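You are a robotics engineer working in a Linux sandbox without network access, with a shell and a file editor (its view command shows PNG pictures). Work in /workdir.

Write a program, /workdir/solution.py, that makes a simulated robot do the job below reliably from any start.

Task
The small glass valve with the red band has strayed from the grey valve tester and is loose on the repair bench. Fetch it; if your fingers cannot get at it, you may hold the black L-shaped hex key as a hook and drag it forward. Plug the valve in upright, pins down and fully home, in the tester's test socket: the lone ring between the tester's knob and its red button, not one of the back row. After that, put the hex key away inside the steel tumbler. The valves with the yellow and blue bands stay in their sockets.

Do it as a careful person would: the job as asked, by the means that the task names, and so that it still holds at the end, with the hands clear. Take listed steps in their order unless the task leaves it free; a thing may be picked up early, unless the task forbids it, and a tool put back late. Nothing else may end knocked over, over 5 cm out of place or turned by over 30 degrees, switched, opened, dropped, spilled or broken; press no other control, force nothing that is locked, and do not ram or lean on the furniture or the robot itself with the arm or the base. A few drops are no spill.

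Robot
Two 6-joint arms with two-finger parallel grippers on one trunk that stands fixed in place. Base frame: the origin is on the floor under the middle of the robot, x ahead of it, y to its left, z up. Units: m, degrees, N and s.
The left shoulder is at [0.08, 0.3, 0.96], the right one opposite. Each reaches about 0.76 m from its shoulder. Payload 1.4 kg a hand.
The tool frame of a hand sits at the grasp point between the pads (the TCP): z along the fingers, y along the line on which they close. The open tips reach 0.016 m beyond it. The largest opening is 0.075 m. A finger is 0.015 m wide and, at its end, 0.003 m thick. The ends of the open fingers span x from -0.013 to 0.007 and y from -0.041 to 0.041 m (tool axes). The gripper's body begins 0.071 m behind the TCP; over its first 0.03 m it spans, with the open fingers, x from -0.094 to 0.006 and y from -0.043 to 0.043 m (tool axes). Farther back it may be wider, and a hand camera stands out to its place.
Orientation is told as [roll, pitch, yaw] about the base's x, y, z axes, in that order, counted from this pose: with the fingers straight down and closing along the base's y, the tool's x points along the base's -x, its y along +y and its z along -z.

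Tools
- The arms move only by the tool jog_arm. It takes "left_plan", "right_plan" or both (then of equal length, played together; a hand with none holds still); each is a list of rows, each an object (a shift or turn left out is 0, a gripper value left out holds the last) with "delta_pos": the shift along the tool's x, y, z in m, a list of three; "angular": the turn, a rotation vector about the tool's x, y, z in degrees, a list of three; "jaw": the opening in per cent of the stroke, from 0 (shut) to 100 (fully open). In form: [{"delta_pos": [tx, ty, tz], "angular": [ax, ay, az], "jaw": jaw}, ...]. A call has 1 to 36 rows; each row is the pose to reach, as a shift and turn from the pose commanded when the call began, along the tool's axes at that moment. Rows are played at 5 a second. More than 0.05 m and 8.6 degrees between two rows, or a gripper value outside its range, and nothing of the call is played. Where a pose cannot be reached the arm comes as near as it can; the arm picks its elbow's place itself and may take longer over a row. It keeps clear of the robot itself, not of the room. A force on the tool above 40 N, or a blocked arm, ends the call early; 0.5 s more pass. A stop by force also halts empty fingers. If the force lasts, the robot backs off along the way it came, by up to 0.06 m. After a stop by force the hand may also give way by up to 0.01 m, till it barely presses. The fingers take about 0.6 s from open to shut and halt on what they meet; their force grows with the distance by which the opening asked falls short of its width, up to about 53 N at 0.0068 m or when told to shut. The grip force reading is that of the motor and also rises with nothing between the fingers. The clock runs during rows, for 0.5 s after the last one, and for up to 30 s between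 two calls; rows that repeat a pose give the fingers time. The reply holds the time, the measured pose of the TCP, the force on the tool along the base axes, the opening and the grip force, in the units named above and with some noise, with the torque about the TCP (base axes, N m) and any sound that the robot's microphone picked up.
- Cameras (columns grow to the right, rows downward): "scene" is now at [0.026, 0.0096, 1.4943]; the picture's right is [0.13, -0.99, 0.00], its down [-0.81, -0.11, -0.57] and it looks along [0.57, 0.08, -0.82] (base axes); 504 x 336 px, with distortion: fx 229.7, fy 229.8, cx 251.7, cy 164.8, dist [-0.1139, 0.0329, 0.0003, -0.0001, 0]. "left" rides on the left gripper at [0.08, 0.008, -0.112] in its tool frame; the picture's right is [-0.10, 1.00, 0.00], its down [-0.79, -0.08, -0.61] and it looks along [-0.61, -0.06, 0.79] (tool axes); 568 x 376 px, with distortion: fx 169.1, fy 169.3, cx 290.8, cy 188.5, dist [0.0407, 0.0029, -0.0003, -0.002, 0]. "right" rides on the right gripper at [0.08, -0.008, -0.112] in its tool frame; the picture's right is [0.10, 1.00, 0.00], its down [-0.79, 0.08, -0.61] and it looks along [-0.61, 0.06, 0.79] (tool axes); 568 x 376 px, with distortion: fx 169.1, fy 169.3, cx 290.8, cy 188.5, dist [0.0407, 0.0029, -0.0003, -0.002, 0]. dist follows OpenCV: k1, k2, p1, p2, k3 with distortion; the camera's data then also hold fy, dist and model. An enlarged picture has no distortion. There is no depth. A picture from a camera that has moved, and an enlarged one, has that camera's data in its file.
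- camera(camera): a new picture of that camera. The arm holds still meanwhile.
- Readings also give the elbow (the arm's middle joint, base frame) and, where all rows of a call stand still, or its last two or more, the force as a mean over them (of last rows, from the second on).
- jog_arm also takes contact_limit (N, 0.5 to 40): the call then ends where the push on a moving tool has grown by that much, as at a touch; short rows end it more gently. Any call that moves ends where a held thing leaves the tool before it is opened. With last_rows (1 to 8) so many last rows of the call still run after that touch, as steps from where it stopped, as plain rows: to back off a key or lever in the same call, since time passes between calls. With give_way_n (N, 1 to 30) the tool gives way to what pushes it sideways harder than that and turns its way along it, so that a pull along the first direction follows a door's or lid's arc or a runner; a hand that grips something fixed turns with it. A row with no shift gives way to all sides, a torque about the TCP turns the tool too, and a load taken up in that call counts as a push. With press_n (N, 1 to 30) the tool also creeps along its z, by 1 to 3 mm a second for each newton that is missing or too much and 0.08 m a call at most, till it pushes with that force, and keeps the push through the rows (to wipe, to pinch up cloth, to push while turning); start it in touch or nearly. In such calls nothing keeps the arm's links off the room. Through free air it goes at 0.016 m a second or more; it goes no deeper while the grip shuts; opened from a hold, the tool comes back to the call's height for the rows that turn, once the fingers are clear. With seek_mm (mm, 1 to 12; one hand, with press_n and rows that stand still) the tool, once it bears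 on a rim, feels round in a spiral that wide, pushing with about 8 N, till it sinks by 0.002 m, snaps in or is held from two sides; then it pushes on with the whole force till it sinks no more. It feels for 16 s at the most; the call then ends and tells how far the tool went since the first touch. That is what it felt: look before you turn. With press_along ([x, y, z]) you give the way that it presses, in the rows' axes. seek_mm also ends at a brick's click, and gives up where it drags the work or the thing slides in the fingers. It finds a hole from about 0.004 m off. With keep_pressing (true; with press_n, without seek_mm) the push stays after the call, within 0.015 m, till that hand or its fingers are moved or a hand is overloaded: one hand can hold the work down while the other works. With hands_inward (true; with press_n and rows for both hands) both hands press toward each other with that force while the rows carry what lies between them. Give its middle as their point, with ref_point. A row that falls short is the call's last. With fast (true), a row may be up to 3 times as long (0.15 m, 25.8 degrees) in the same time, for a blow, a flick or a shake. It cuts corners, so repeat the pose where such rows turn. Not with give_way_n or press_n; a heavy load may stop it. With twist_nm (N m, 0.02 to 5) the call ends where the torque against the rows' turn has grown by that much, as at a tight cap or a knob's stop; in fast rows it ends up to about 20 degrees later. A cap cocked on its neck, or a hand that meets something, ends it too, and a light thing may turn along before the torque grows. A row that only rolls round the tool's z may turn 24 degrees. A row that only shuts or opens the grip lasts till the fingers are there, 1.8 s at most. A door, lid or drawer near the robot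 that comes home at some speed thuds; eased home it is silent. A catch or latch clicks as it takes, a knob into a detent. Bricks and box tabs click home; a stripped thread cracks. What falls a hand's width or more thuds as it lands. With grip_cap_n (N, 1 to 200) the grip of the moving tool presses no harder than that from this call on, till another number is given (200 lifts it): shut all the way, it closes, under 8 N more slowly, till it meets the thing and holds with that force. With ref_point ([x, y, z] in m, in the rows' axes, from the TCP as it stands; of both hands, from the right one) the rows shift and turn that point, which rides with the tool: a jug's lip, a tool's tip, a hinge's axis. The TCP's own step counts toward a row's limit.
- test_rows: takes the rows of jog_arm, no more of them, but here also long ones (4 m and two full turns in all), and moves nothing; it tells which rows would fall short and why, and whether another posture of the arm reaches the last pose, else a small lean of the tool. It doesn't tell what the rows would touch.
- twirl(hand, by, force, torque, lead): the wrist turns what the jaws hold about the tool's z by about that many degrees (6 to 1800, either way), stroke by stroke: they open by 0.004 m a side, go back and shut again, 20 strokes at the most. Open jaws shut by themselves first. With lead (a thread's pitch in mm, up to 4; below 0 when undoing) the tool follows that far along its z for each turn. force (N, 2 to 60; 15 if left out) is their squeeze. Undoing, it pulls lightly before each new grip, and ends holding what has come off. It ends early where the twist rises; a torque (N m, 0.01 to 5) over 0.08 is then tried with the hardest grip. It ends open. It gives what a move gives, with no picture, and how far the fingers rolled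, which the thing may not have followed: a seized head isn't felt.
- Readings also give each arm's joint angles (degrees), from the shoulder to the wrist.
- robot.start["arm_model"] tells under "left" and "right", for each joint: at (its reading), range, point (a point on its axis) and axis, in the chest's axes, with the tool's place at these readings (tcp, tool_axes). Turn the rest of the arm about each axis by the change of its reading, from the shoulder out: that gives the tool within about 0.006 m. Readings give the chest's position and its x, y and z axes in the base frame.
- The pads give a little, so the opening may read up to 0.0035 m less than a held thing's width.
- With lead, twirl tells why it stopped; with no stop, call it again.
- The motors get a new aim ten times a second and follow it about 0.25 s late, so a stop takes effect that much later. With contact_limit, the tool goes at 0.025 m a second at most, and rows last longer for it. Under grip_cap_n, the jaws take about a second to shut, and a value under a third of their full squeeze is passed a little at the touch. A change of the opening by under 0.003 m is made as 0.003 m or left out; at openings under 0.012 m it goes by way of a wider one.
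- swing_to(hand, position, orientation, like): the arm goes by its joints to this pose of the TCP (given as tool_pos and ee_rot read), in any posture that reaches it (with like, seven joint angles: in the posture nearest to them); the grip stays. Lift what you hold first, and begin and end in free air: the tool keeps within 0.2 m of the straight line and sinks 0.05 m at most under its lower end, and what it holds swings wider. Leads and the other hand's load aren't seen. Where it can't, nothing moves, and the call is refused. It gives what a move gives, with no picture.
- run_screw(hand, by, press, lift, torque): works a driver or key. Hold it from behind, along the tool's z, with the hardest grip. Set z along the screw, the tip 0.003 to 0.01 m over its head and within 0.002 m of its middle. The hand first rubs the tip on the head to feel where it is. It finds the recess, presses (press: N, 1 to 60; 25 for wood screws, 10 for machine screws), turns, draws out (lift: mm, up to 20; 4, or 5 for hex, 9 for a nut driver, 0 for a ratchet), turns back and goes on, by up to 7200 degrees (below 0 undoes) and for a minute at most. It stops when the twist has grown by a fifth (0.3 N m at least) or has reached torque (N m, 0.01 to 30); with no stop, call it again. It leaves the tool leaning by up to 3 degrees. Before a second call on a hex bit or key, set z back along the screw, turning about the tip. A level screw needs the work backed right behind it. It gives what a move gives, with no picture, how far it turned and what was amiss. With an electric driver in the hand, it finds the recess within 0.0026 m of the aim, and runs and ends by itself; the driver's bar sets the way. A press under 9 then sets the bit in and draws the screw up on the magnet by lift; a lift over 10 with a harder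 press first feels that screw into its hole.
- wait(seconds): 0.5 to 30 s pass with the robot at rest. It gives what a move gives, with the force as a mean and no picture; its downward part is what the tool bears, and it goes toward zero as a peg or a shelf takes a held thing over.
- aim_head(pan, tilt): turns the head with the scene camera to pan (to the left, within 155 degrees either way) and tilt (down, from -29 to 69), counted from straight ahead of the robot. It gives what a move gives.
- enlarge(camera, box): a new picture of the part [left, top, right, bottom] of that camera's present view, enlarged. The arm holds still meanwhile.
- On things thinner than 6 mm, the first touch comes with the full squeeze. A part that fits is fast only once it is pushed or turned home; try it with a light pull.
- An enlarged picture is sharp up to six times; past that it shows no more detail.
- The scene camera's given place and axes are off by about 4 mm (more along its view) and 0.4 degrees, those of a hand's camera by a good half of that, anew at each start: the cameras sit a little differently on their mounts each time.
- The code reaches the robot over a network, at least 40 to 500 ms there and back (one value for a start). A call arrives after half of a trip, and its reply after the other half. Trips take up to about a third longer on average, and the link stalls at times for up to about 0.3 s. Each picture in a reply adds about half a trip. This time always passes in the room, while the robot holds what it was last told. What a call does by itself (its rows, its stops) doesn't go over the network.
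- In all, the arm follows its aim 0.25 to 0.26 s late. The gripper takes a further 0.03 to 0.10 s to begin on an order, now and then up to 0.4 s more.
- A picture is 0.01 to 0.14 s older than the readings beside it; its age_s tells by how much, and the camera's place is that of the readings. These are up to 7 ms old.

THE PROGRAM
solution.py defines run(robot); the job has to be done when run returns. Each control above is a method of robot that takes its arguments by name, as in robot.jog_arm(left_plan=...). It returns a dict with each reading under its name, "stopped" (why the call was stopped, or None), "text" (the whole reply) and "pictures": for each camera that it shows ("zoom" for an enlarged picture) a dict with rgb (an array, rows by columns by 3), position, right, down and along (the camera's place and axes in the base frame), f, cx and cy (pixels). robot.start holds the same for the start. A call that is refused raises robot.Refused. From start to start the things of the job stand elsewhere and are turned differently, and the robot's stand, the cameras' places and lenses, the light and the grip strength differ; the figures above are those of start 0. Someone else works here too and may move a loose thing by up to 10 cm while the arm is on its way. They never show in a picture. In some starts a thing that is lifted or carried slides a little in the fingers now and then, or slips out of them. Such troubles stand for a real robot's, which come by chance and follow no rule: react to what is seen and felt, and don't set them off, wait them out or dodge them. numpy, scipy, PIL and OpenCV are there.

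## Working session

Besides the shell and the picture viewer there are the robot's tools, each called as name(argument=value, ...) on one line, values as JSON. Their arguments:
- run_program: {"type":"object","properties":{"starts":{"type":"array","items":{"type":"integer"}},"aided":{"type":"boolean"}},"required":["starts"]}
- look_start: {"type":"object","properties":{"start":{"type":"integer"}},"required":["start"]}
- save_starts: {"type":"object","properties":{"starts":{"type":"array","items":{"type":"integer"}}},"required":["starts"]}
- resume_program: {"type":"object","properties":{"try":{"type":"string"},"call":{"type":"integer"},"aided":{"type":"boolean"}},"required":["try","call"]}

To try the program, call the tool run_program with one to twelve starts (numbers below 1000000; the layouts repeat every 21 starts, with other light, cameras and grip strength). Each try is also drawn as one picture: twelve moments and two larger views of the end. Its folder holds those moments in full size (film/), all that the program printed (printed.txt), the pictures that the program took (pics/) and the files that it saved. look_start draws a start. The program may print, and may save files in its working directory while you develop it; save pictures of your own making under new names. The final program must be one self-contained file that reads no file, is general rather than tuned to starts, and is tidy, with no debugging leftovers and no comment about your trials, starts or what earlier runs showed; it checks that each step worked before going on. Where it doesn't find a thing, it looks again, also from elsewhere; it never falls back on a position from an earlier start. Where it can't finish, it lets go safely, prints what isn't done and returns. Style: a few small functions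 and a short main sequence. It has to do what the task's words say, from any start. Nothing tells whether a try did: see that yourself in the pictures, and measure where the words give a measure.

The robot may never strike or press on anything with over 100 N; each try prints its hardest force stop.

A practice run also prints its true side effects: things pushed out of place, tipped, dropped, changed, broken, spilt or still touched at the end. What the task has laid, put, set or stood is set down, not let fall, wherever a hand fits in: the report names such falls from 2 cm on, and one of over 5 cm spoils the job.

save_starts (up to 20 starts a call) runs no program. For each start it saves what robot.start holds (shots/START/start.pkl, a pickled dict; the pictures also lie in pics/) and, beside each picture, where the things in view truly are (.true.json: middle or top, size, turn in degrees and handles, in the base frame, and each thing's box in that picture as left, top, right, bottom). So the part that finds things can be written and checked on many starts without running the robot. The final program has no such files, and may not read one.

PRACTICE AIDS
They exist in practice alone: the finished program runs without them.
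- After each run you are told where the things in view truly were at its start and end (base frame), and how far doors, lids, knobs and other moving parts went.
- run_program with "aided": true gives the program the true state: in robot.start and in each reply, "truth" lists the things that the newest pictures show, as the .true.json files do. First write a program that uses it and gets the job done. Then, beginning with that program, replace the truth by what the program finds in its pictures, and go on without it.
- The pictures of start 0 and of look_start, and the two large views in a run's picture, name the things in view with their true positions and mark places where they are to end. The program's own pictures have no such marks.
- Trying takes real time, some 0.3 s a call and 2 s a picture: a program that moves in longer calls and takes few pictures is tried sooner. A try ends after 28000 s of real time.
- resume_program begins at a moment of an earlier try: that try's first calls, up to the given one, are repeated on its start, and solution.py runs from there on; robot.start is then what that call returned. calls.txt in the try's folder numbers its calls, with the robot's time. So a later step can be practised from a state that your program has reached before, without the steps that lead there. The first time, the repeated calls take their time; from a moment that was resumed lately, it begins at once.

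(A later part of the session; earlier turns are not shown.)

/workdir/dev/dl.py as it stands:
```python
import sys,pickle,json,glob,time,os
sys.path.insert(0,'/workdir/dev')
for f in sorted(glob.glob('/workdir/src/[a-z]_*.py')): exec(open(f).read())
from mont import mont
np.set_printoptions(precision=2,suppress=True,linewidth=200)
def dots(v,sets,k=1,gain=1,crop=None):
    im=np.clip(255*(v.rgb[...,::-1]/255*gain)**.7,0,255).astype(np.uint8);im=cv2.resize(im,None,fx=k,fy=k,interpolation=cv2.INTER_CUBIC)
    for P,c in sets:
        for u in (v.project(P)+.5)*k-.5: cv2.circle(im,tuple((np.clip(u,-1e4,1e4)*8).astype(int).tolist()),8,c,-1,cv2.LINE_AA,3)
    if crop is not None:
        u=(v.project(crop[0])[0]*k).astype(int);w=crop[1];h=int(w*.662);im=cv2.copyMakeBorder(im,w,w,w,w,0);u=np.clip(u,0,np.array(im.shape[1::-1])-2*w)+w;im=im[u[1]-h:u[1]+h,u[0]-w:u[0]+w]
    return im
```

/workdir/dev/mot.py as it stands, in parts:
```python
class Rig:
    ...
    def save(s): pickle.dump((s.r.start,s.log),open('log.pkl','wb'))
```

run_program(starts=[200,201,202,203,204,205,206,207,208,209], aided=false)

```text
start 200: the program ran to its end; ended at 380 s after 161 calls; force stops 0; side effects: none; picture: runs/040_start200/film.png
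truly, at the start (base frame, m): banded valve middle [0.7, 0.12, 0.853], turned 0.0 degrees; valve tester test socket middle [0.626, -0.14, 0.892], turned -90.0 degrees; hex key middle [0.502, 0.075, 0.822], turned 68.0 degrees; steel tumbler middle [0.527, -0.252, 0.864], turned 139.0 degrees; shorts test button middle [0.621, -0.285, 0.894], slid to -0.0 (shut 0.0, open 0.003); emission test button middle [0.621, -0.23, 0.894], slid to -0.0 (shut 0.0, open 0.003); small parts drawer middle [0.636, 0.3, 0.716], slid to 0.0 (shut 0.0, open 0.3); string drawer middle [0.636, -0.2, 0.716], slid to 0.0 (shut 0.0, open 0.3); pickup winder crank middle [0.548, -0.57, 0.895], turned to 0.0 degrees (shut 0.0, open 360.0); iron cord middle [0.667, 0.472, 0.826]; turns counter reset button middle [0.608, -0.54, 0.944], slid to -0.0 (shut 0.0, open 0.003); heater voltage knob middle [0.626, -0.045, 0.899], turned to 0.0 degrees (shut 0.0, open 120.0); soldering iron middle [0.781, 0.33, 0.863], turned -90.0 degrees; soldering iron stand middle [0.756, 0.33, 0.846], turned -90.0 degrees; solder reel middle [0.766, 0.22, 0.834], turned 0.0 degrees; banded valve middle [0.741, -0.12, 0.918], turned -90.0 degrees
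truly, at the end (base frame, m): banded valve middle [0.627, -0.14, 0.918], turned -36.0 degrees; valve tester test socket middle [0.626, -0.14, 0.892], turned -90.0 degrees; hex key middle [0.535, -0.246, 0.872], turned -162.0 degrees; steel tumbler middle [0.527, -0.252, 0.864], turned 139.0 degrees; pickup winder crank middle [0.548, -0.57, 0.895], turned to 0.0 degrees (shut 0.0, open 360.0); turns counter reset button middle [0.608, -0.54, 0.944], slid to -0.0 (shut 0.0, open 0.003); crimping lever middle [0.599, -0.75, 1.007], turned to -50.0 degrees (shut -50.0, open 3.0)
truly, parts that move: shorts test button slides from 0 (shut) to 3 (open) mm: -0 at the start, -0 to -0 on the way, -0 at the end; emission test button slides from 0 (shut) to 3 (open) mm: -0 at the start, -0 to -0 on the way, -0 at the end; small parts drawer slides from 0 (shut) to 300 (open) mm: 0 at the start, 0 to 0 on the way, 0 at the end; string drawer slides from 0 (shut) to 300 (open) mm: 0 at the start, 0 to 0 on the way, 0 at the end; pickup winder crank turns from 0 (shut) to 360 (open) degrees: 0 at the start, 0 to 0 on the way, 0 at the end; turns counter reset button slides from 0 (shut) to 3 (open) mm: -0 at the start, -0 to -0 on the way, -0 at the end; heater voltage knob turns from 0 (shut) to 120 (open) degrees: 0 at the start, 0 to 0 on the way, 0 at the end; crimping lever turns from -50 (shut) to 3 (open) degrees: -50 at the start, -50 to -50 on the way, -50 at the end

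start 201: the program ran to its end; ended at 224 s after 99 calls; force stops 0; side effects: none; picture: runs/040_start201/film.png
truly, at the start (base frame, m): banded valve middle [0.7, 0.32, 0.853], turned 0.0 degrees; valve tester test socket middle [0.626, 0.06, 0.892], turned -90.0 degrees; hex key middle [0.511, 0.223, 0.822], turned 63.0 degrees; steel tumbler middle [0.512, -0.236, 0.864], turned -60.0 degrees; heater voltage knob middle [0.626, 0.155, 0.899], turned to 0.0 degrees (shut 0.0, open 120.0); valve tester power switch middle [0.626, -0.14, 0.896], turned to -7.0 degrees (shut -7.0, open 7.0); shorts test button middle [0.621, -0.085, 0.894], slid to -0.0 (shut 0.0, open 0.003); pickup bobbin middle [0.716, -0.34, 0.895], turned to 0.0 degrees (shut 0.0, open 360.0); crimping lever middle [0.599, -0.55, 1.007], turned to -50.0 degrees (shut -50.0, open 3.0); emission test button middle [0.621, -0.03, 0.894], slid to -0.0 (shut 0.0, open 0.003); small parts drawer middle [0.636, 0.5, 0.716], slid to 0.0 (shut 0.0, open 0.3); banded valve middle [0.741, 0.13, 0.918], turned -90.0 degrees; solder reel middle [0.766, 0.42, 0.834], turned 0.0 degrees; waxing sponge middle [0.536, -0.67, 0.836]; banded valve middle [0.741, 0.08, 0.918], turned -90.0 degrees; soldering iron middle [0.781, 0.53, 0.863], turned -90.0 degrees
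truly, at the end (base frame, m): banded valve middle [0.626, 0.06, 0.918], turned -25.0 degrees; valve tester test socket middle [0.626, 0.06, 0.892], turned -90.0 degrees; hex key middle [0.521, -0.236, 0.871], turned 153.0 degrees; steel tumbler middle [0.512, -0.236, 0.864], turned -60.0 degrees; crimping lever middle [0.599, -0.55, 1.007], turned to -50.0 degrees (shut -50.0, open 3.0); pickup winder crank middle [0.548, -0.37, 0.895], turned to 0.0 degrees (shut 0.0, open 360.0); waxing sponge middle [0.536, -0.67, 0.836]; turns counter reset button middle [0.608, -0.34, 0.944], slid to -0.0 (shut 0.0, open 0.003)
truly, parts that move: heater voltage knob turns from 0 (shut) to 120 (open) degrees: 0 at the start, 0 to 0 on the way, 0 at the end; valve tester power switch turns from -7 (shut) to 7 (open) degrees: -7 at the start, -7 to -7 on the way, -7 at the end; shorts test button slides from 0 (shut) to 3 (open) mm: -0 at the start, -0 to -0 on the way, -0 at the end; pickup bobbin turns from 0 (shut) to 360 (open) degrees: 0 at the start, 0 to 0 on the way, 0 at the end; crimping lever turns from -50 (shut) to 3 (open) degrees: -50 at the start, -50 to -50 on the way, -50 at the end; emission test button slides from 0 (shut) to 3 (open) mm: -0 at the start, -0 to -0 on the way, -0 at the end; small parts drawer slides from 0 (shut) to 300 (open) mm: 0 at the start, 0 to 0 on the way, 0 at the end; string drawer slides from 0 (shut) to 300 (open) mm: 0 at the start, 0 to 0 on the way, 0 at the end

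start 202: the program ran to its end; ended at 266 s after 141 calls; force stops 0; side effects: none; picture: runs/040_start202/film.png
truly, at the start (base frame, m): banded valve middle [0.7, 0.22, 0.853], turned 0.0 degrees; valve tester test socket middle [0.626, -0.04, 0.892], turned -90.0 degrees; hex key middle [0.519, 0.067, 0.822], turned -64.0 degrees; steel tumbler middle [0.514, -0.151, 0.864], turned 69.0 degrees; pickup winder crank middle [0.548, -0.47, 0.895], turned to 0.0 degrees (shut 0.0, open 360.0); valve tester power switch middle [0.626, -0.24, 0.896], turned to -7.0 degrees (shut -7.0, open 7.0); shorts test button middle [0.621, -0.185, 0.894], slid to -0.0 (shut 0.0, open 0.003); turns counter reset button middle [0.608, -0.44, 0.944], slid to -0.0 (shut 0.0, open 0.003); emission test button middle [0.621, -0.13, 0.894], slid to -0.0 (shut 0.0, open 0.003); small parts drawer middle [0.636, 0.4, 0.716], slid to 0.0 (shut 0.0, open 0.3); heater voltage knob middle [0.626, 0.055, 0.899], turned to 0.0 degrees (shut 0.0, open 120.0); string drawer middle [0.636, -0.1, 0.716], slid to 0.0 (shut 0.0, open 0.3); soldering iron middle [0.781, 0.43, 0.863], turned -90.0 degrees; solder reel middle [0.766, 0.32, 0.834], turned 0.0 degrees; soldering iron stand middle [0.756, 0.43, 0.846], turned -90.0 degrees; iron cord middle [0.667, 0.572, 0.826]
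truly, at the end (base frame, m): banded valve middle [0.626, -0.04, 0.918], turned -23.0 degrees; valve tester test socket middle [0.626, -0.04, 0.892], turned -90.0 degrees; hex key middle [0.524, -0.157, 0.869], turned 141.0 degrees; steel tumbler middle [0.514, -0.151, 0.864], turned 69.0 degrees; pickup winder crank middle [0.548, -0.47, 0.895], turned to 0.0 degrees (shut 0.0, open 360.0); crimping lever middle [0.599, -0.65, 1.007], turned to -50.0 degrees (shut -50.0, open 3.0)
truly, parts that move: pickup winder crank turns from 0 (shut) to 360 (open) degrees: 0 at the start, 0 to 0 on the way, 0 at the end; valve tester power switch turns from -7 (shut) to 7 (open) degrees: -7 at the start, -7 to -7 on the way, -7 at the end; shorts test button slides from 0 (shut) to 3 (open) mm: -0 at the start, -0 to -0 on the way, -0 at the end; turns counter reset button slides from 0 (shut) to 3 (open) mm: -0 at the start, -0 to -0 on the way, -0 at the end; emission test button slides from 0 (shut) to 3 (open) mm: -0 at the start, -0 to -0 on the way, -0 at the end; small parts drawer slides from 0 (shut) to 300 (open) mm: 0 at the start, 0 to 0 on the way, 0 at the end; heater voltage knob turns from 0 (shut) to 120 (open) degrees: 0 at the start, 0 to 0 on the way, 0 at the end; string drawer slides from 0 (shut) to 300 (open) mm: 0 at the start, 0 to 0 on the way, 0 at the end
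A try went wrong: the key is not in the fingers.

start 203: the program ran to its end; ended at 182 s after 98 calls; force stops 0; side effects: none; picture: runs/040_start203/film.png
truly, at the start (base frame, m): banded valve middle [0.7, 0.32, 0.853], turned 0.0 degrees; valve tester test socket middle [0.626, 0.06, 0.892], turned -90.0 degrees; steel tumbler middle [0.53, -0.083, 0.864], turned -124.0 degrees; heater voltage knob middle [0.626, 0.155, 0.899], turned to 0.0 degrees (shut 0.0, open 120.0); valve tester power switch middle [0.626, -0.14, 0.896], turned to -7.0 degrees (shut -7.0, open 7.0); shorts test button middle [0.621, -0.085, 0.894], slid to -0.0 (shut 0.0, open 0.003); pickup bobbin middle [0.716, -0.34, 0.895], turned to 0.0 degrees (shut 0.0, open 360.0); crimping lever middle [0.599, -0.55, 1.007], turned to -50.0 degrees (shut -50.0, open 3.0); emission test button middle [0.621, -0.03, 0.894], slid to -0.0 (shut 0.0, open 0.003); small parts drawer middle [0.636, 0.5, 0.716], slid to 0.0 (shut 0.0, open 0.3); banded valve middle [0.741, 0.13, 0.918], turned -90.0 degrees; waxing sponge middle [0.536, -0.67, 0.836]; banded valve middle [0.741, 0.08, 0.918], turned -90.0 degrees; string drawer middle [0.636, 0.0, 0.716], slid to 0.0 (shut 0.0, open 0.3); soldering iron middle [0.781, 0.53, 0.863], turned -90.0 degrees; soldering iron stand middle [0.756, 0.53, 0.846], turned -90.0 degrees
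truly, at the end (base frame, m): banded valve middle [0.626, 0.06, 0.918], turned -25.0 degrees; valve tester test socket middle [0.626, 0.06, 0.892], turned -90.0 degrees; hex key middle [0.537, -0.093, 0.869], turned 135.0 degrees; steel tumbler middle [0.53, -0.083, 0.864], turned -123.0 degrees; crimping lever middle [0.599, -0.55, 1.007], turned to -50.0 degrees (shut -50.0, open 3.0); pickup winder crank middle [0.548, -0.37, 0.895], turned to 0.0 degrees (shut 0.0, open 360.0); turns counter reset button middle [0.608, -0.34, 0.944], slid to -0.0 (shut 0.0, open 0.003); waxing sponge middle [0.536, -0.67, 0.836]
truly, parts that move: heater voltage knob turns from 0 (shut) to 120 (open) degrees: 0 at the start, 0 to 0 on the way, 0 at the end; valve tester power switch turns from -7 (shut) to 7 (open) degrees: -7 at the start, -7 to -7 on the way, -7 at the end; shorts test button slides from 0 (shut) to 3 (open) mm: -0 at the start, -0 to -0 on the way, -0 at the end; pickup bobbin turns from 0 (shut) to 360 (open) degrees: 0 at the start, 0 to 0 on the way, 0 at the end; crimping lever turns from -50 (shut) to 3 (open) degrees: -50 at the start, -50 to -50 on the way, -50 at the end; emission test button slides from 0 (shut) to 3 (open) mm: -0 at the start, -0 to -0 on the way, -0 at the end; small parts drawer slides from 0 (shut) to 300 (open) mm: 0 at the start, 0 to 0 on the way, 0 at the end; string drawer slides from 0 (shut) to 300 (open) mm: 0 at the start, 0 to 0 on the way, 0 at the end

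start 204: the program ran to its end; ended at 244 s after 124 calls; force stops 0; side effects: none; picture: runs/040_start204/film.png
truly, at the start (base frame, m): banded valve middle [0.7, 0.27, 0.853], turned 0.0 degrees; valve tester test socket middle [0.626, 0.01, 0.892], turned -90.0 degrees; hex key middle [0.516, 0.218, 0.822], turned 146.0 degrees; steel tumbler middle [0.53, -0.086, 0.864], turned -95.0 degrees; pickup winder crank middle [0.548, -0.42, 0.895], turned to 0.0 degrees (shut 0.0, open 360.0); turns counter reset button middle [0.608, -0.39, 0.944], slid to -0.0 (shut 0.0, open 0.003); valve tester power switch middle [0.626, -0.19, 0.896], turned to -7.0 degrees (shut -7.0, open 7.0); shorts test button middle [0.621, -0.135, 0.894], slid to -0.0 (shut 0.0, open 0.003); heater voltage knob middle [0.626, 0.105, 0.899], turned to 0.0 degrees (shut 0.0, open 120.0); emission test button middle [0.621, -0.08, 0.894], slid to -0.0 (shut 0.0, open 0.003); small parts drawer middle [0.636, 0.45, 0.716], slid to 0.0 (shut 0.0, open 0.3); solder reel middle [0.766, 0.37, 0.834], turned 0.0 degrees; crimping lever middle [0.599, -0.6, 1.007], turned to -50.0 degrees (shut -50.0, open 3.0); string drawer middle [0.636, -0.05, 0.716], slid to 0.0 (shut 0.0, open 0.3); soldering iron middle [0.781, 0.48, 0.863], turned -90.0 degrees; soldering iron stand middle [0.756, 0.48, 0.846], turned -90.0 degrees
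truly, at the end (base frame, m): banded valve middle [0.626, 0.01, 0.918], turned -24.0 degrees; valve tester test socket middle [0.626, 0.01, 0.892], turned -90.0 degrees; hex key middle [0.536, -0.096, 0.869], turned 121.0 degrees; steel tumbler middle [0.53, -0.086, 0.864], turned -95.0 degrees; crimping lever middle [0.599, -0.6, 1.007], turned to -50.0 degrees (shut -50.0, open 3.0); pickup winder crank middle [0.548, -0.42, 0.895], turned to 0.0 degrees (shut 0.0, open 360.0); waxing sponge middle [0.536, -0.72, 0.836]
truly, parts that move: pickup winder crank turns from 0 (shut) to 360 (open) degrees: 0 at the start, 0 to 0 on the way, 0 at the end; turns counter reset button slides from 0 (shut) to 3 (open) mm: -0 at the start, -0 to -0 on the way, -0 at the end; valve tester power switch turns from -7 (shut) to 7 (open) degrees: -7 at the start, -7 to -7 on the way, -7 at the end; shorts test button slides from 0 (shut) to 3 (open) mm: -0 at the start, -0 to -0 on the way, -0 at the end; heater voltage knob turns from 0 (shut) to 120 (open) degrees: 0 at the start, 0 to 0 on the way, 0 at the end; emission test button slides from 0 (shut) to 3 (open) mm: -0 at the start, -0 to -0 on the way, -0 at the end; small parts drawer slides from 0 (shut) to 300 (open) mm: 0 at the start, 0 to 0 on the way, 0 at the end; crimping lever turns from -50 (shut) to 3 (open) degrees: -50 at the start, -50 to -50 on the way, -50 at the end

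start 205: the program ran to its end; ended at 365 s after 152 calls; force stops 0; side effects: none; picture: runs/040_start205/film.png
truly, at the start (base frame, m): banded valve middle [0.7, 0.22, 0.853], turned 0.0 degrees; valve tester test socket middle [0.626, -0.04, 0.892], turned -90.0 degrees; hex key middle [0.549, 0.299, 0.822], turned -119.0 degrees; steel tumbler middle [0.53, -0.089, 0.864], turned 135.0 degrees; pickup winder crank middle [0.548, -0.47, 0.895], turned to 0.0 degrees (shut 0.0, open 360.0); valve tester power switch middle [0.626, -0.24, 0.896], turned to -7.0 degrees (shut -7.0, open 7.0); shorts test button middle [0.621, -0.185, 0.894], slid to -0.0 (shut 0.0, open 0.003); turns counter reset button middle [0.608, -0.44, 0.944], slid to -0.0 (shut 0.0, open 0.003); emission test button middle [0.621, -0.13, 0.894], slid to -0.0 (shut 0.0, open 0.003); small parts drawer middle [0.636, 0.4, 0.716], slid to 0.0 (shut 0.0, open 0.3); heater voltage knob middle [0.626, 0.055, 0.899], turned to 0.0 degrees (shut 0.0, open 120.0); pickup bobbin middle [0.716, -0.44, 0.895], turned to 0.0 degrees (shut 0.0, open 360.0); string drawer middle [0.636, -0.1, 0.716], slid to 0.0 (shut 0.0, open 0.3); soldering iron middle [0.781, 0.43, 0.863], turned -90.0 degrees; solder reel middle [0.766, 0.32, 0.834], turned 0.0 degrees; soldering iron stand middle [0.756, 0.43, 0.846], turned -90.0 degrees
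truly, at the end (base frame, m): banded valve middle [0.626, -0.04, 0.918], turned -23.0 degrees; hex key middle [0.606, -0.11, 0.902], turned -48.0 degrees; steel tumbler middle [0.53, -0.089, 0.864], turned 135.0 degrees; pickup winder crank middle [0.548, -0.47, 0.895], turned to 0.0 degrees (shut 0.0, open 360.0); crimping lever middle [0.599, -0.65, 1.007], turned to -50.0 degrees (shut -50.0, open 3.0); turns counter reset button middle [0.608, -0.44, 0.944], slid to -0.0 (shut 0.0, open 0.003); waxing sponge middle [0.536, -0.77, 0.836]
truly, parts that move: pickup winder crank turns from 0 (shut) to 360 (open) degrees: 0 at the start, 0 to 0 on the way, 0 at the end; valve tester power switch turns from -7 (shut) to 7 (open) degrees: -7 at the start, -7 to -7 on the way, -7 at the end; shorts test button slides from 0 (shut) to 3 (open) mm: -0 at the start, -0 to -0 on the way, -0 at the end; turns counter reset button slides from 0 (shut) to 3 (open) mm: -0 at the start, -0 to -0 on the way, -0 at the end; emission test button slides from 0 (shut) to 3 (open) mm: -0 at the start, -0 to -0 on the way, -0 at the end; small parts drawer slides from 0 (shut) to 300 (open) mm: 0 at the start, 0 to 0 on the way, 0 at the end; heater voltage knob turns from 0 (shut) to 120 (open) degrees: 0 at the start, 0 to 0 on the way, 0 at the end; pickup bobbin turns from 0 (shut) to 360 (open) degrees: 0 at the start, 0 to 0 on the way, 0 at the end
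A try went wrong: the key is not in the fingers.

start 206: the program ran to its end; ended at 244 s after 118 calls; force stops 0; side effects: none; picture: runs/040_start206/film.png
truly, at the start (base frame, m): banded valve middle [0.7, 0.27, 0.853], turned 0.0 degrees; valve tester test socket middle [0.626, 0.01, 0.892], turned -90.0 degrees; hex key middle [0.516, 0.303, 0.822], turned -25.0 degrees; steel tumbler middle [0.526, -0.132, 0.864], turned -33.0 degrees; pickup winder crank middle [0.548, -0.42, 0.895], turned to 0.0 degrees (shut 0.0, open 360.0); turns counter reset button middle [0.608, -0.39, 0.944], slid to -0.0 (shut 0.0, open 0.003); valve tester power switch middle [0.626, -0.19, 0.896], turned to -7.0 degrees (shut -7.0, open 7.0); shorts test button middle [0.621, -0.135, 0.894], slid to -0.0 (shut 0.0, open 0.003); heater voltage knob middle [0.626, 0.105, 0.899], turned to 0.0 degrees (shut 0.0, open 120.0); emission test button middle [0.621, -0.08, 0.894], slid to -0.0 (shut 0.0, open 0.003); small parts drawer middle [0.636, 0.45, 0.716], slid to 0.0 (shut 0.0, open 0.3); solder reel middle [0.766, 0.37, 0.834], turned 0.0 degrees; crimping lever middle [0.599, -0.6, 1.007], turned to -50.0 degrees (shut -50.0, open 3.0); string drawer middle [0.636, -0.05, 0.716], slid to 0.0 (shut 0.0, open 0.3); soldering iron middle [0.781, 0.48, 0.863], turned -90.0 degrees; soldering iron stand middle [0.756, 0.48, 0.846], turned -90.0 degrees
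truly, at the end (base frame, m): banded valve middle [0.626, 0.01, 0.918], turned -24.0 degrees; valve tester test socket middle [0.626, 0.01, 0.892], turned -90.0 degrees; hex key middle [0.535, -0.128, 0.872], turned -177.0 degrees; steel tumbler middle [0.526, -0.132, 0.864], turned -33.0 degrees; crimping lever middle [0.599, -0.6, 1.007], turned to -50.0 degrees (shut -50.0, open 3.0); pickup winder crank middle [0.548, -0.42, 0.895], turned to 0.0 degrees (shut 0.0, open 360.0); turns counter reset button middle [0.608, -0.39, 0.944], slid to -0.0 (shut 0.0, open 0.003); waxing sponge middle [0.536, -0.72, 0.836]
truly, parts that move: pickup winder crank turns from 0 (shut) to 360 (open) degrees: 0 at the start, 0 to 0 on the way, 0 at the end; turns counter reset button slides from 0 (shut) to 3 (open) mm: -0 at the start, -0 to -0 on the way, -0 at the end; valve tester power switch turns from -7 (shut) to 7 (open) degrees: -7 at the start, -7 to -7 on the way, -7 at the end; shorts test button slides from 0 (shut) to 3 (open) mm: -0 at the start, -0 to -0 on the way, -0 at the end; heater voltage knob turns from 0 (shut) to 120 (open) degrees: 0 at the start, 0 to 0 on the way, 0 at the end; emission test button slides from 0 (shut) to 3 (open) mm: -0 at the start, -0 to -0 on the way, -0 at the end; small parts drawer slides from 0 (shut) to 300 (open) mm: 0 at the start, 0 to 0 on the way, 0 at the end; crimping lever turns from -50 (shut) to 3 (open) degrees: -50 at the start, -50 to -50 on the way, -50 at the end

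start 207: the program ran to its end; ended at 228 s after 117 calls; force stops 0; side effects: none; picture: runs/040_start207/film.png
truly, at the start (base frame, m): banded valve middle [0.7, 0.32, 0.853], turned 0.0 degrees; valve tester test socket middle [0.626, 0.06, 0.892], turned -90.0 degrees; hex key middle [0.574, 0.285, 0.822], turned -85.0 degrees; steel tumbler middle [0.532, -0.184, 0.864], turned 77.0 degrees; heater voltage knob middle [0.626, 0.155, 0.899], turned to 0.0 degrees (shut 0.0, open 120.0); valve tester power switch middle [0.626, -0.14, 0.896], turned to -7.0 degrees (shut -7.0, open 7.0); shorts test button middle [0.621, -0.085, 0.894], slid to -0.0 (shut 0.0, open 0.003); pickup bobbin middle [0.716, -0.34, 0.895], turned to 0.0 degrees (shut 0.0, open 360.0); crimping lever middle [0.599, -0.55, 1.007], turned to -50.0 degrees (shut -50.0, open 3.0); emission test button middle [0.621, -0.03, 0.894], slid to -0.0 (shut 0.0, open 0.003); small parts drawer middle [0.636, 0.5, 0.716], slid to 0.0 (shut 0.0, open 0.3); banded valve middle [0.741, 0.13, 0.918], turned -90.0 degrees; waxing sponge middle [0.536, -0.67, 0.836]; banded valve middle [0.741, 0.08, 0.918], turned -90.0 degrees; soldering iron middle [0.781, 0.53, 0.863], turned -90.0 degrees; string drawer middle [0.636, 0.0, 0.716], slid to 0.0 (shut 0.0, open 0.3)
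truly, at the end (base frame, m): banded valve middle [0.626, 0.06, 0.918], turned -30.0 degrees; hex key middle [0.541, -0.184, 0.871], turned 178.0 degrees; steel tumbler middle [0.532, -0.184, 0.864], turned 77.0 degrees; crimping lever middle [0.599, -0.55, 1.007], turned to -50.0 degrees (shut -50.0, open 3.0); pickup winder crank middle [0.548, -0.37, 0.895], turned to 0.0 degrees (shut 0.0, open 360.0); waxing sponge middle [0.536, -0.67, 0.836]; turns counter reset button middle [0.608, -0.34, 0.944], slid to -0.0 (shut 0.0, open 0.003)
truly, parts that move: heater voltage knob turns from 0 (shut) to 120 (open) degrees: 0 at the start, 0 to 0 on the way, 0 at the end; valve tester power switch turns from -7 (shut) to 7 (open) degrees: -7 at the start, -7 to -7 on the way, -7 at the end; shorts test button slides from 0 (shut) to 3 (open) mm: -0 at the start, -0 to -0 on the way, -0 at the end; pickup bobbin turns from 0 (shut) to 360 (open) degrees: 0 at the start, 0 to 0 on the way, 0 at the end; crimping lever turns from -50 (shut) to 3 (open) degrees: -50 at the start, -50 to -50 on the way, -50 at the end; emission test button slides from 0 (shut) to 3 (open) mm: -0 at the start, -0 to -0 on the way, -0 at the end; small parts drawer slides from 0 (shut) to 300 (open) mm: 0 at the start, 0 to 0 on the way, 0 at the end; string drawer slides from 0 (shut) to 300 (open) mm: 0 at the start, 0 to 0 on the way, 0 at the end
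A try went wrong: the key is not in the fingers.

start 208: the program ran to its end; ended at 283 s after 137 calls; force stops 0; side effects: none; picture: runs/040_start208/film.png
truly, at the start (base frame, m): banded valve middle [0.7, 0.12, 0.853], turned 0.0 degrees; valve tester test socket middle [0.626, -0.14, 0.892], turned -90.0 degrees; hex key middle [0.544, 0.091, 0.822], turned 34.0 degrees; steel tumbler middle [0.526, -0.263, 0.864], turned 15.0 degrees; shorts test button middle [0.621, -0.285, 0.894], slid to -0.0 (shut 0.0, open 0.003); emission test button middle [0.621, -0.23, 0.894], slid to -0.0 (shut 0.0, open 0.003); small parts drawer middle [0.636, 0.3, 0.716], slid to 0.0 (shut 0.0, open 0.3); pickup winder crank middle [0.548, -0.57, 0.895], turned to 0.0 degrees (shut 0.0, open 360.0); string drawer middle [0.636, -0.2, 0.716], slid to 0.0 (shut 0.0, open 0.3); iron cord middle [0.667, 0.472, 0.826]; turns counter reset button middle [0.608, -0.54, 0.944], slid to -0.0 (shut 0.0, open 0.003); heater voltage knob middle [0.626, -0.045, 0.899], turned to 0.0 degrees (shut 0.0, open 120.0); soldering iron middle [0.781, 0.33, 0.863], turned -90.0 degrees; soldering iron stand middle [0.756, 0.33, 0.846], turned -90.0 degrees; solder reel middle [0.766, 0.22, 0.834], turned 0.0 degrees; banded valve middle [0.741, -0.12, 0.918], turned -90.0 degrees
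truly, at the end (base frame, m): banded valve middle [0.627, -0.14, 0.918], turned -28.0 degrees; valve tester test socket middle [0.626, -0.14, 0.892], turned -90.0 degrees; hex key middle [0.535, -0.264, 0.871], turned 154.0 degrees; steel tumbler middle [0.526, -0.263, 0.864], turned 14.0 degrees
truly, parts that move: shorts test button slides from 0 (shut) to 3 (open) mm: -0 at the start, -0 to -0 on the way, -0 at the end; emission test button slides from 0 (shut) to 3 (open) mm: -0 at the start, -0 to -0 on the way, -0 at the end; small parts drawer slides from 0 (shut) to 300 (open) mm: 0 at the start, 0 to 0 on the way, 0 at the end; pickup winder crank turns from 0 (shut) to 360 (open) degrees: 0 at the start, 0 to 0 on the way, 0 at the end; string drawer slides from 0 (shut) to 300 (open) mm: 0 at the start, 0 to 0 on the way, 0 at the end; turns counter reset button slides from 0 (shut) to 3 (open) mm: -0 at the start, -0 to -0 on the way, -0 at the end; heater voltage knob turns from 0 (shut) to 120 (open) degrees: 0 at the start, 0 to 0 on the way, 0 at the end; supply power switch turns from -7 (shut) to 7 (open) degrees: -7 at the start, -7 to -7 on the way, -7 at the end
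A try went wrong: the left hand has no room there with the valve.

start 209: the program ran to its end; ended at 177 s after 98 calls; force stops 0; side effects: none; picture: runs/040_start209/film.png
truly, at the start (base frame, m): banded valve middle [0.7, 0.32, 0.853], turned 0.0 degrees; valve tester test socket middle [0.626, 0.06, 0.892], turned -90.0 degrees; hex key middle [0.522, 0.169, 0.822], turned 42.0 degrees; steel tumbler middle [0.519, -0.123, 0.864], turned 114.0 degrees; pickup winder crank middle [0.548, -0.37, 0.895], turned to 0.0 degrees (shut 0.0, open 360.0); turns counter reset button middle [0.608, -0.34, 0.944], slid to -0.0 (shut 0.0, open 0.003); heater voltage knob middle [0.626, 0.155, 0.899], turned to 0.0 degrees (shut 0.0, open 120.0); valve tester power switch middle [0.626, -0.14, 0.896], turned to -7.0 degrees (shut -7.0, open 7.0); shorts test button middle [0.621, -0.085, 0.894], slid to -0.0 (shut 0.0, open 0.003); crimping lever middle [0.599, -0.55, 1.007], turned to -50.0 degrees (shut -50.0, open 3.0); emission test button middle [0.621, -0.03, 0.894], slid to -0.0 (shut 0.0, open 0.003); small parts drawer middle [0.636, 0.5, 0.716], slid to 0.0 (shut 0.0, open 0.3); banded valve middle [0.741, 0.13, 0.918], turned -90.0 degrees; solder reel middle [0.766, 0.42, 0.834], turned 0.0 degrees; waxing sponge middle [0.536, -0.67, 0.836]; banded valve middle [0.741, 0.08, 0.918], turned -90.0 degrees
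truly, at the end (base frame, m): banded valve middle [0.626, 0.06, 0.918], turned -24.0 degrees; valve tester test socket middle [0.626, 0.06, 0.892], turned -90.0 degrees; hex key middle [0.524, -0.117, 0.872], turned -133.0 degrees; steel tumbler middle [0.519, -0.123, 0.864], turned 114.0 degrees; crimping lever middle [0.599, -0.55, 1.007], turned to -50.0 degrees (shut -50.0, open 3.0); pickup winder crank middle [0.548, -0.37, 0.895], turned to 0.0 degrees (shut 0.0, open 360.0); waxing sponge middle [0.536, -0.67, 0.836]; turns counter reset button middle [0.608, -0.34, 0.944], slid to -0.0 (shut 0.0, open 0.003)
truly, parts that move: pickup winder crank turns from 0 (shut) to 360 (open) degrees: 0 at the start, 0 to 0 on the way, 0 at the end; turns counter reset button slides from 0 (shut) to 3 (open) mm: -0 at the start, -0 to -0 on the way, -0 at the end; heater voltage knob turns from 0 (shut) to 120 (open) degrees: 0 at the start, 0 to 0 on the way, 0 at the end; valve tester power switch turns from -7 (shut) to 7 (open) degrees: -7 at the start, -7 to -7 on the way, -7 at the end; shorts test button slides from 0 (shut) to 3 (open) mm: -0 at the start, -0 to -0 on the way, -0 at the end; crimping lever turns from -50 (shut) to 3 (open) degrees: -50 at the start, -50 to -50 on the way, -50 at the end; emission test button slides from 0 (shut) to 3 (open) mm: -0 at the start, -0 to -0 on the way, -0 at the end; small parts drawer slides from 0 (shut) to 300 (open) mm: 0 at the start, 0 to 0 on the way, 0 at the end
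```

View /workdir/runs/040_start205/film.png

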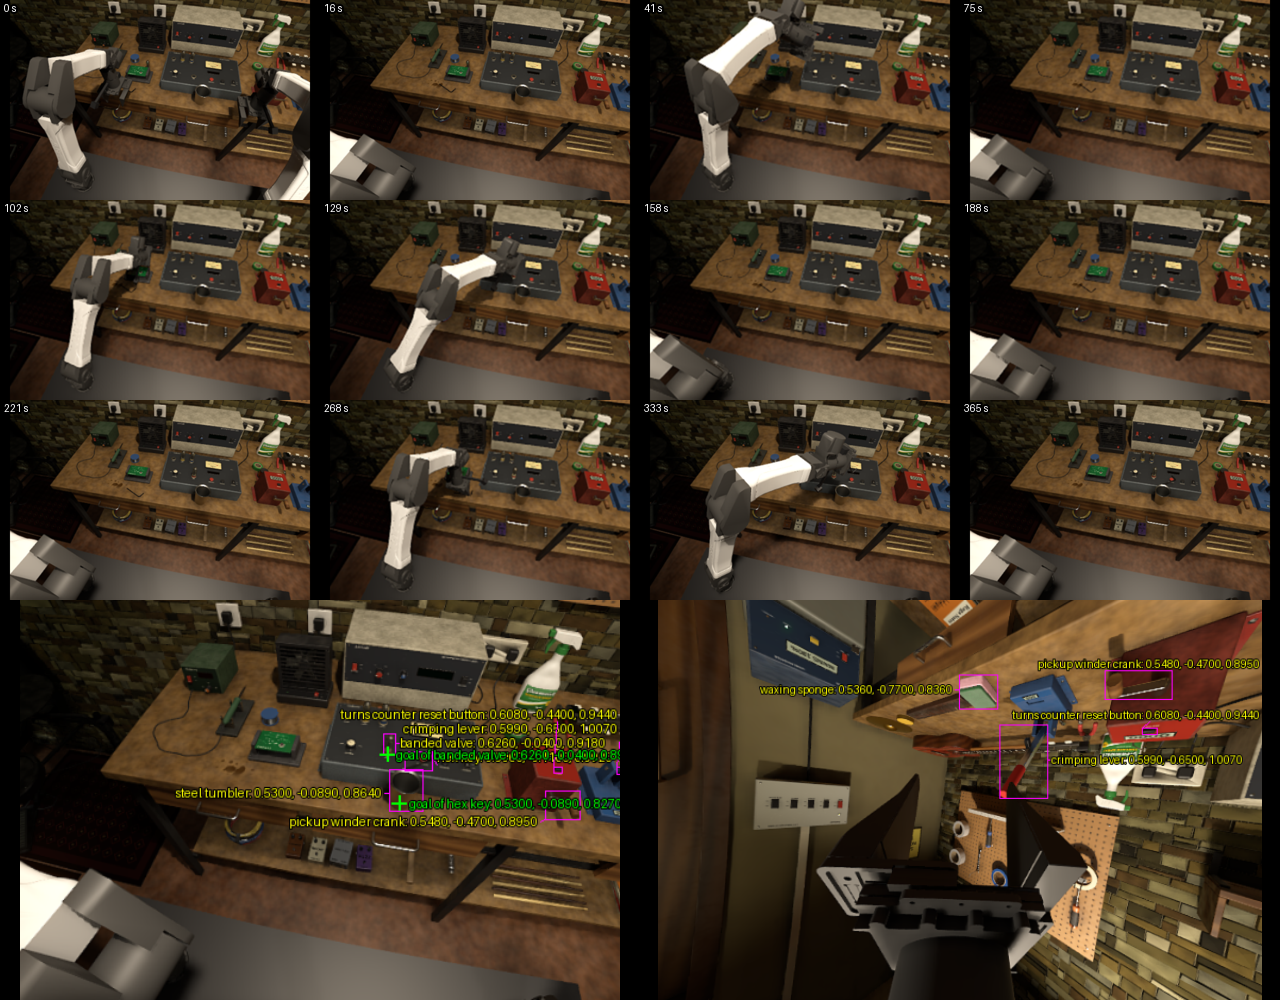

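```bash
cd /workdir; tail -62 runs/040_start205/calls.txt | awk '{printf "%s:%s:%s  ", $1,$2,$4}'; echo; ls runs/040_start205/pics | tail -30 | tr '\n' ' '; ls runs/040_start205/film runs/040_start205
```

```text
91:221.8:enlarge  92:222.7:enlarge  93:223.5:enlarge  94:224.2:camera  95:224.9:enlarge  96:226.2:enlarge  97:236.4:jog_arm  98:242.3:jog_arm  99:242.7:camera  100:243.5:enlarge  101:245.2:jog_arm  102:247.2:jog_arm  103:251.7:jog_arm  104:253.8:jog_arm  105:255.3:jog_arm  106:257.4:jog_arm  107:259.4:jog_arm  108:262.1:jog_arm  109:263.7:jog_arm  110:268.3:jog_arm  111:270.4:jog_arm  112:271.8:jog_arm  113:273.7:jog_arm  114:276.5:jog_arm  115:282.4:jog_arm  116:282.8:camera  117:283.5:enlarge  118:284.9:enlarge  119:294.7:jog_arm  120:300.5:jog_arm  121:300.9:camera  122:301.6:enlarge  123:303.3:jog_arm  124:305.2:jog_arm  125:309.6:jog_arm  126:311.7:jog_arm  127:313.1:jog_arm  128:315.1:jog_arm  129:317.2:jog_arm  130:323.7:jog_arm  131:327.9:jog_arm  132:332.3:jog_arm  133:332.7:camera  134:333.4:enlarge  135:334.1:enlarge  136:339.0:jog_arm  137:340.4:jog_arm  138:340.9:camera  139:341.7:enlarge  140:342.4:enlarge  141:344.6:jog_arm  142:347.6:jog_arm  143:355.0:jog_arm  144:356.7:jog_arm  145:357.2:camera  146:357.8:enlarge  147:358.5:camera  148:359.2:enlarge  149:360.6:enlarge  150:361.7:enlarge  151:362.8:enlarge  152:364.0:enlarge  
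147_zoom.json 147_zoom.png 159_scene.json 159_scene.png 160_zoom.json 160_zoom.png 161_zoom.json 161_zoom.png 164_scene.json 164_scene.png 165_zoom.json 165_zoom.png 166_zoom.json 166_zoom.png 171_scene.json 171_scene.png 172_zoom.json 172_zoom.png 173_scene.json 173_scene.png 174_zoom.json 174_zoom.png 175_zoom.json 175_zoom.png 176_zoom.json 176_zoom.png 177_zoom.json 177_zoom.png 178_zoom.json 178_zoom.png runs/040_start205:
calls.txt
film
film.png
pics
printed.txt
solution.py

runs/040_start205/film:
00_0s.png
01_16s.png
02_41s.png
03_75s.png
04_102s.png
05_129s.png
06_158s.png
07_188s.png
08_221s.png
09_268s.png
10_333s.png
11_365s.png
```

```bash
cd /workdir && ls runs/040_start205/pics/*.png | tail -22 | xargs -n1 basename | tr '\n' ' '; python3 - <<'E'
from PIL import Image, ImageDraw
import glob
d='runs/040_start205/pics/'
names=['147_zoom','160_zoom','161_zoom','165_zoom','166_zoom','172_zoom']
W,H=504,336
im=Image.new('RGB',(W*3,H*2))
for i,n in enumerate(names):
    p=Image.open(d+n+'.png').convert('RGB').resize((W,H)).point(lambda v:255*(v/255)**0.6)
    ImageDraw.Draw(p).text((4,4),n,fill='yellow');im.paste(p,(i%3*W,i//3*H))
im.save('dev/v.png')
E
```

```text
117_zoom.png 121_left.png 122_zoom.png 140_scene.png 141_zoom.png 142_zoom.png 146_left.png 147_zoom.png 159_scene.png 160_zoom.png 161_zoom.png 164_scene.png 165_zoom.png 166_zoom.png 171_scene.png 172_zoom.png 173_scene.png 174_zoom.png 175_zoom.png 176_zoom.png 177_zoom.png 178_zoom.png 
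```

View /workdir/dev/v.png

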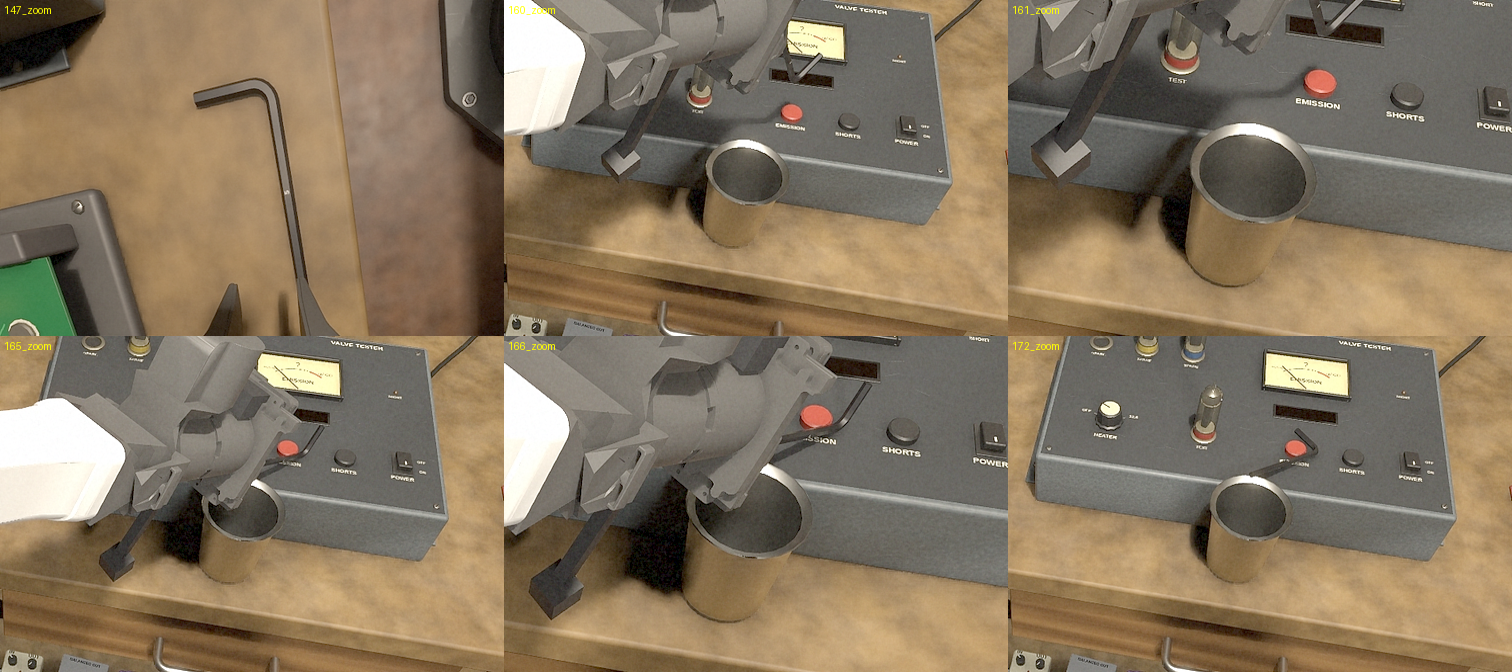

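```bash
cd /workdir
cat dev/rp.py | head -90; cat dev/t35.py | head -50; cat dev/vw.py
```

```text
# replay a logged run with the current src, printing diagnostics: rp.py RUNGLOB [-q]
exec(open('/workdir/dev/dl.py').read())
import builtins
QUIET=()
class End(BaseException): pass
class Replay:
    class Refused(Exception): pass
    def __init__(s,d):
        s.start,s.log,_=pickle.load(open(d+'/log.pkl','rb'));s.i=0;s.truth={};s.dir=d
        al=[t for r in [s.start]+[l[2] for l in s.log] for t in r.get('truth') or []]
        g=lambda n:next((np.array(t['centre']) for t in al if t['name']==n),None)
        so,kn=g('valve tester test socket'),g('heater voltage knob')
        v0=next(t for t in al if t['name']=='banded valve' and t['centre'][2]<.86);s.S=pose(v0['yaw']*Z,v0['centre'])@pose(shift=[-.074,-.26,.037]) if so is None or kn is None else pose(np.round((bearing(kn-so)-90)/5)*5*Z,[so[0],so[1],.89])
        s.eat(s.start)
    def eat(s,r):
        for t in r.get('truth') or []:
            c=place(inverse(s.S),np.array([t['centre']]))[0]
            n={'banded valve':'valve','hex key':'key','steel tumbler':'tumbler'}.get(t['name'])
            if n is None or(n=='valve' and abs(c[0]-.115)<.002 and abs(c[2]-.028)<.002 and min(abs(c[1]-.07),abs(c[1]-.02))<.002):continue
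            s.truth[n]=(c,t,s.i)
    def tr(s,n):
        if n not in s.truth: return '?'
        c,t,i=s.truth[n];return f"{(c*1e3).round().astype(int)} yaw{t['yaw']:.0f} tilt{t['tilt']}"+('' if i==s.i else f'@{i}')
    def __getattr__(s,n):
        def f(**k):
            if s.i>=len(s.log): raise End('log over')
            m,kk,r=s.log[s.i]
            if m!=n: raise End(f'diverged at {s.i+1}: {n} vs {m}')
            s.i+=1;old=dict(s.truth);s.eat(r);s.last=r
            for q in old:
                if size(old[q][0]-s.truth[q][0])>.004 and q+'MOVE' not in QUIET: say('  moved',q,s.tr(q))
            if r.get('stopped') or r.get('heard'): say('!',(r.get('stopped') or '')[:50],r.get('heard'))
            return r
        return f
def say(*a):
    if LOUD: builtins.print(R.i,*a)
def wrap(name,after,obj=None):
    f=getattr(obj,name) if obj else globals()[name]
    def g(*a,**k):
        r=f(*a,**k);after(r,*a,**k);return r
    if obj: setattr(obj,name,g)
    else: globals()[name]=g
    return g
mm=lambda v:(np.asarray(v)*1e3).round(1)
mid=lambda th,at:place(at,{'valve':np.array([[0,0,.033]]),'key':np.array([[0,.0155,.045]])}[th])[0]
def instrument():
    wrap('calibrate',lambda r,a:say('cal',a.side,r,a.errors[:9].round(1),mm(a.errors[9:12]).round()))
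    wrap('likeliest_key',lambda r,v:say('key %.2f'%r[1],mm(mid('key',r[0])).round(),R.tr('key')) if r[1]>.6 and v.lens[0,0]>300 else 0)
    wrap('likeliest_tumbler',lambda r,v:say('tum %.2f'%r[1],mm(r[0][:2,3]).round(),R.tr('tumbler')) if r[1]>.45 else 0)
    wrap('likeliest_body',lambda r,v:say('body %.2f'%r[1],mm(mid('valve',r[0])),R.tr('valve')) if r[1]>.5 else 0)
    wrap('fit_valve',lambda r,v,sp,l:say('band %.2f'%r[1],mm(mid('valve',r[0])),r[0][:3,2].round(1),R.tr('valve') if r[1]>.5 else ''))
    for T in(VALVE,KEY): wrap('confirm',lambda r,a,at,T=T:say('confirm',T.name,None if r is None else mm(mid(T.name,r))),T)
    wrap('plan',lambda r,arms,th,*a:say('plan',th.name,r[0].side,'hold',int(np.argmin(size((th.holds.poses-r[1]).reshape(-1,16)))),None if r[2] is None else mm(r[2][:2,3])))
    wrap('check_grip',lambda r,a:say('grip %.1f'%(a.opening*1e3),mm(mid(a.thing.name,a.tool()@inverse(a.hold)))))
    wrap('measure_valve',lambda v,w,a,e,*_:say('measured',mm(mid('valve',v)),np.degrees(v[:2,2]).round(1),'exp',mm(mid('valve',e)),R.tr('valve')))
    wrap('push',lambda r,a,q,f:say('push',f,mm((a.tool()@inverse(a.hold))[:3,3])),Arm)
    wrap('touch',lambda r,a,q:say('touch',mm(gap(a.tool(q),a.tool())[:3]),'tips',mm(place(a.tool(),finger_points(a.opening)[0])[:,2].min()-BENCH)),Arm)
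def load(d):
    exec(open(d+'/solution.py').read(),globals());Spy.save=lambda s:0
def replay(d,loud=True):
    global R,LOUD
    R=Replay(d);LOUD=loud;builtins.print('==',d.split('/')[-1],len(R.log),'calls')
    try: run(R)
    except End as e: builtins.print('END',e)
    except Exception as e: builtins.print('TROUBLE',e)
if __name__=='__main__':
    for d in sorted(glob.glob(f'/workdir/runs/{sys.argv[1]}')):
        load(d);instrument();replay(d)
# slips: time and height since the grip; and all carries
import pickle,sys,glob,numpy as np
tot=0
for d in sorted(sum((glob.glob('/workdir/runs/'+g+'/log.pkl') for g in sys.argv[1:]),[])):
    st,log,_=pickle.load(open(d,'rb'));g=None;o=[]
    for i,(n,k,r) in enumerate(log):
        if n!='jog_arm': continue
        s='left' if 'left_plan' in k else 'right';P=k[s+'_plan'];w=r[s+'_gripper_width'];p=np.array(r[s+'_tool_pos'])
        if P[0].get('jaw')==0 and w>.002: g=(i,r['t'],p,w);continue
        if g and 'held thing' in (r['stopped'] or ''): o.append('SLIP(+%d,%.1fs,dz%.0f,xy%.0f)'%(i-g[0],r['t']-g[1],1e3*(p[2]-g[2][2]),1e3*np.hypot(*(p-g[2])[:2])));g=None
        elif g and P[0].get('jaw',0)>0: o.append('V' if g[3]>.012 else 'k');g=None
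    print(d.split('/')[-2],' '.join(o))
# walk(run): every picture of a logged run as (call, cam, View, truth dict, arm), with the current src
exec(open('/workdir/dev/dl.py').read())
class _R: pass
def truth_frame(start,log):
    al=[t for r in [start]+[l[2] for l in log] for t in r.get('truth') or []]
    g=lambda n:next((np.array(t['centre']) for t in al if t['name']==n),None)
    so,kn=g('valve tester test socket'),g('heater voltage knob')
    if so is None or kn is None:
        v0=next(t for t in al if t['name']=='banded valve' and t['centre'][2]<.86);return pose(v0['yaw']*Z,v0['centre'])@pose(shift=[-.074,-.26,.037])
    return pose(np.round((bearing(kn-so)-90)/5)*5*Z,[so[0],so[1],.89])
def eat(S,r,truth,i):
    for t in r.get('truth') or []:
        c=place(inverse(S),np.array([t['centre']]))[0]
        n={'banded valve':'valve','hex key':'key','steel tumbler':'tumbler'}.get(t['name'])
        if n is None or(n=='valve' and abs(c[0]-.115)<.002 and abs(c[2]-.028)<.002 and min(abs(c[1]-.07),abs(c[1]-.02))<.002):continue
        truth[n]=(c,dict(t,yaw=t['yaw']-bearing(S[:3,0])),i)
def walk(d,state=None):
    d=glob.glob(f'/workdir/runs/*{d}')[0] if '/' not in d else d
    start,log,_=pickle.load(open(d+'/log.pkl','rb'));r=_R();r.start=start
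    if state: r.start,A,base,S=pickle.load(open(f'/workdir/dev/{state}.pkl','rb'))
    else: S=truth_frame(start,log);base=None
    arms={s:Arm(r,s) for s in('left','right')};truth={};eat(S,start,truth,0)
    if state:
        for s,a in arms.items(): a.base=base;a.__dict__.update(A.get(s,{}))
    for i,(n,k,rep) in enumerate(log):
        eat(S,rep,truth,i+1)
        if n not in('camera','enlarge'):
            for a in arms.values(): a.read(rep)
            continue
        cam=k['camera'];p=rep['pictures'][cam if n=='camera' else 'zoom'];tag=cam+('*' if n=='enlarge' else '')
        if cam=='scene':
            if base is None:
                if n=='camera': rough=guess_tester(View(p,camera_pose(p)));continue
                T=locate_tester(View(p,camera_pose(p)),rough)
                if T is None: continue
                base=inverse(T)
                for a in arms.values(): a.base=base
            yield i+1,tag,View(p,base@camera_pose(p)),dict(truth),None
        else:
            a=arms[cam];v=View(p,a.camera.locate(p))
            yield i+1,tag,(a.correct(v) if n=='camera' or size(v.on_level([252,168],0)[0])<.08 else v),dict(truth),a
mm=lambda v:(np.asarray(v)*1e3).round(1)
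```

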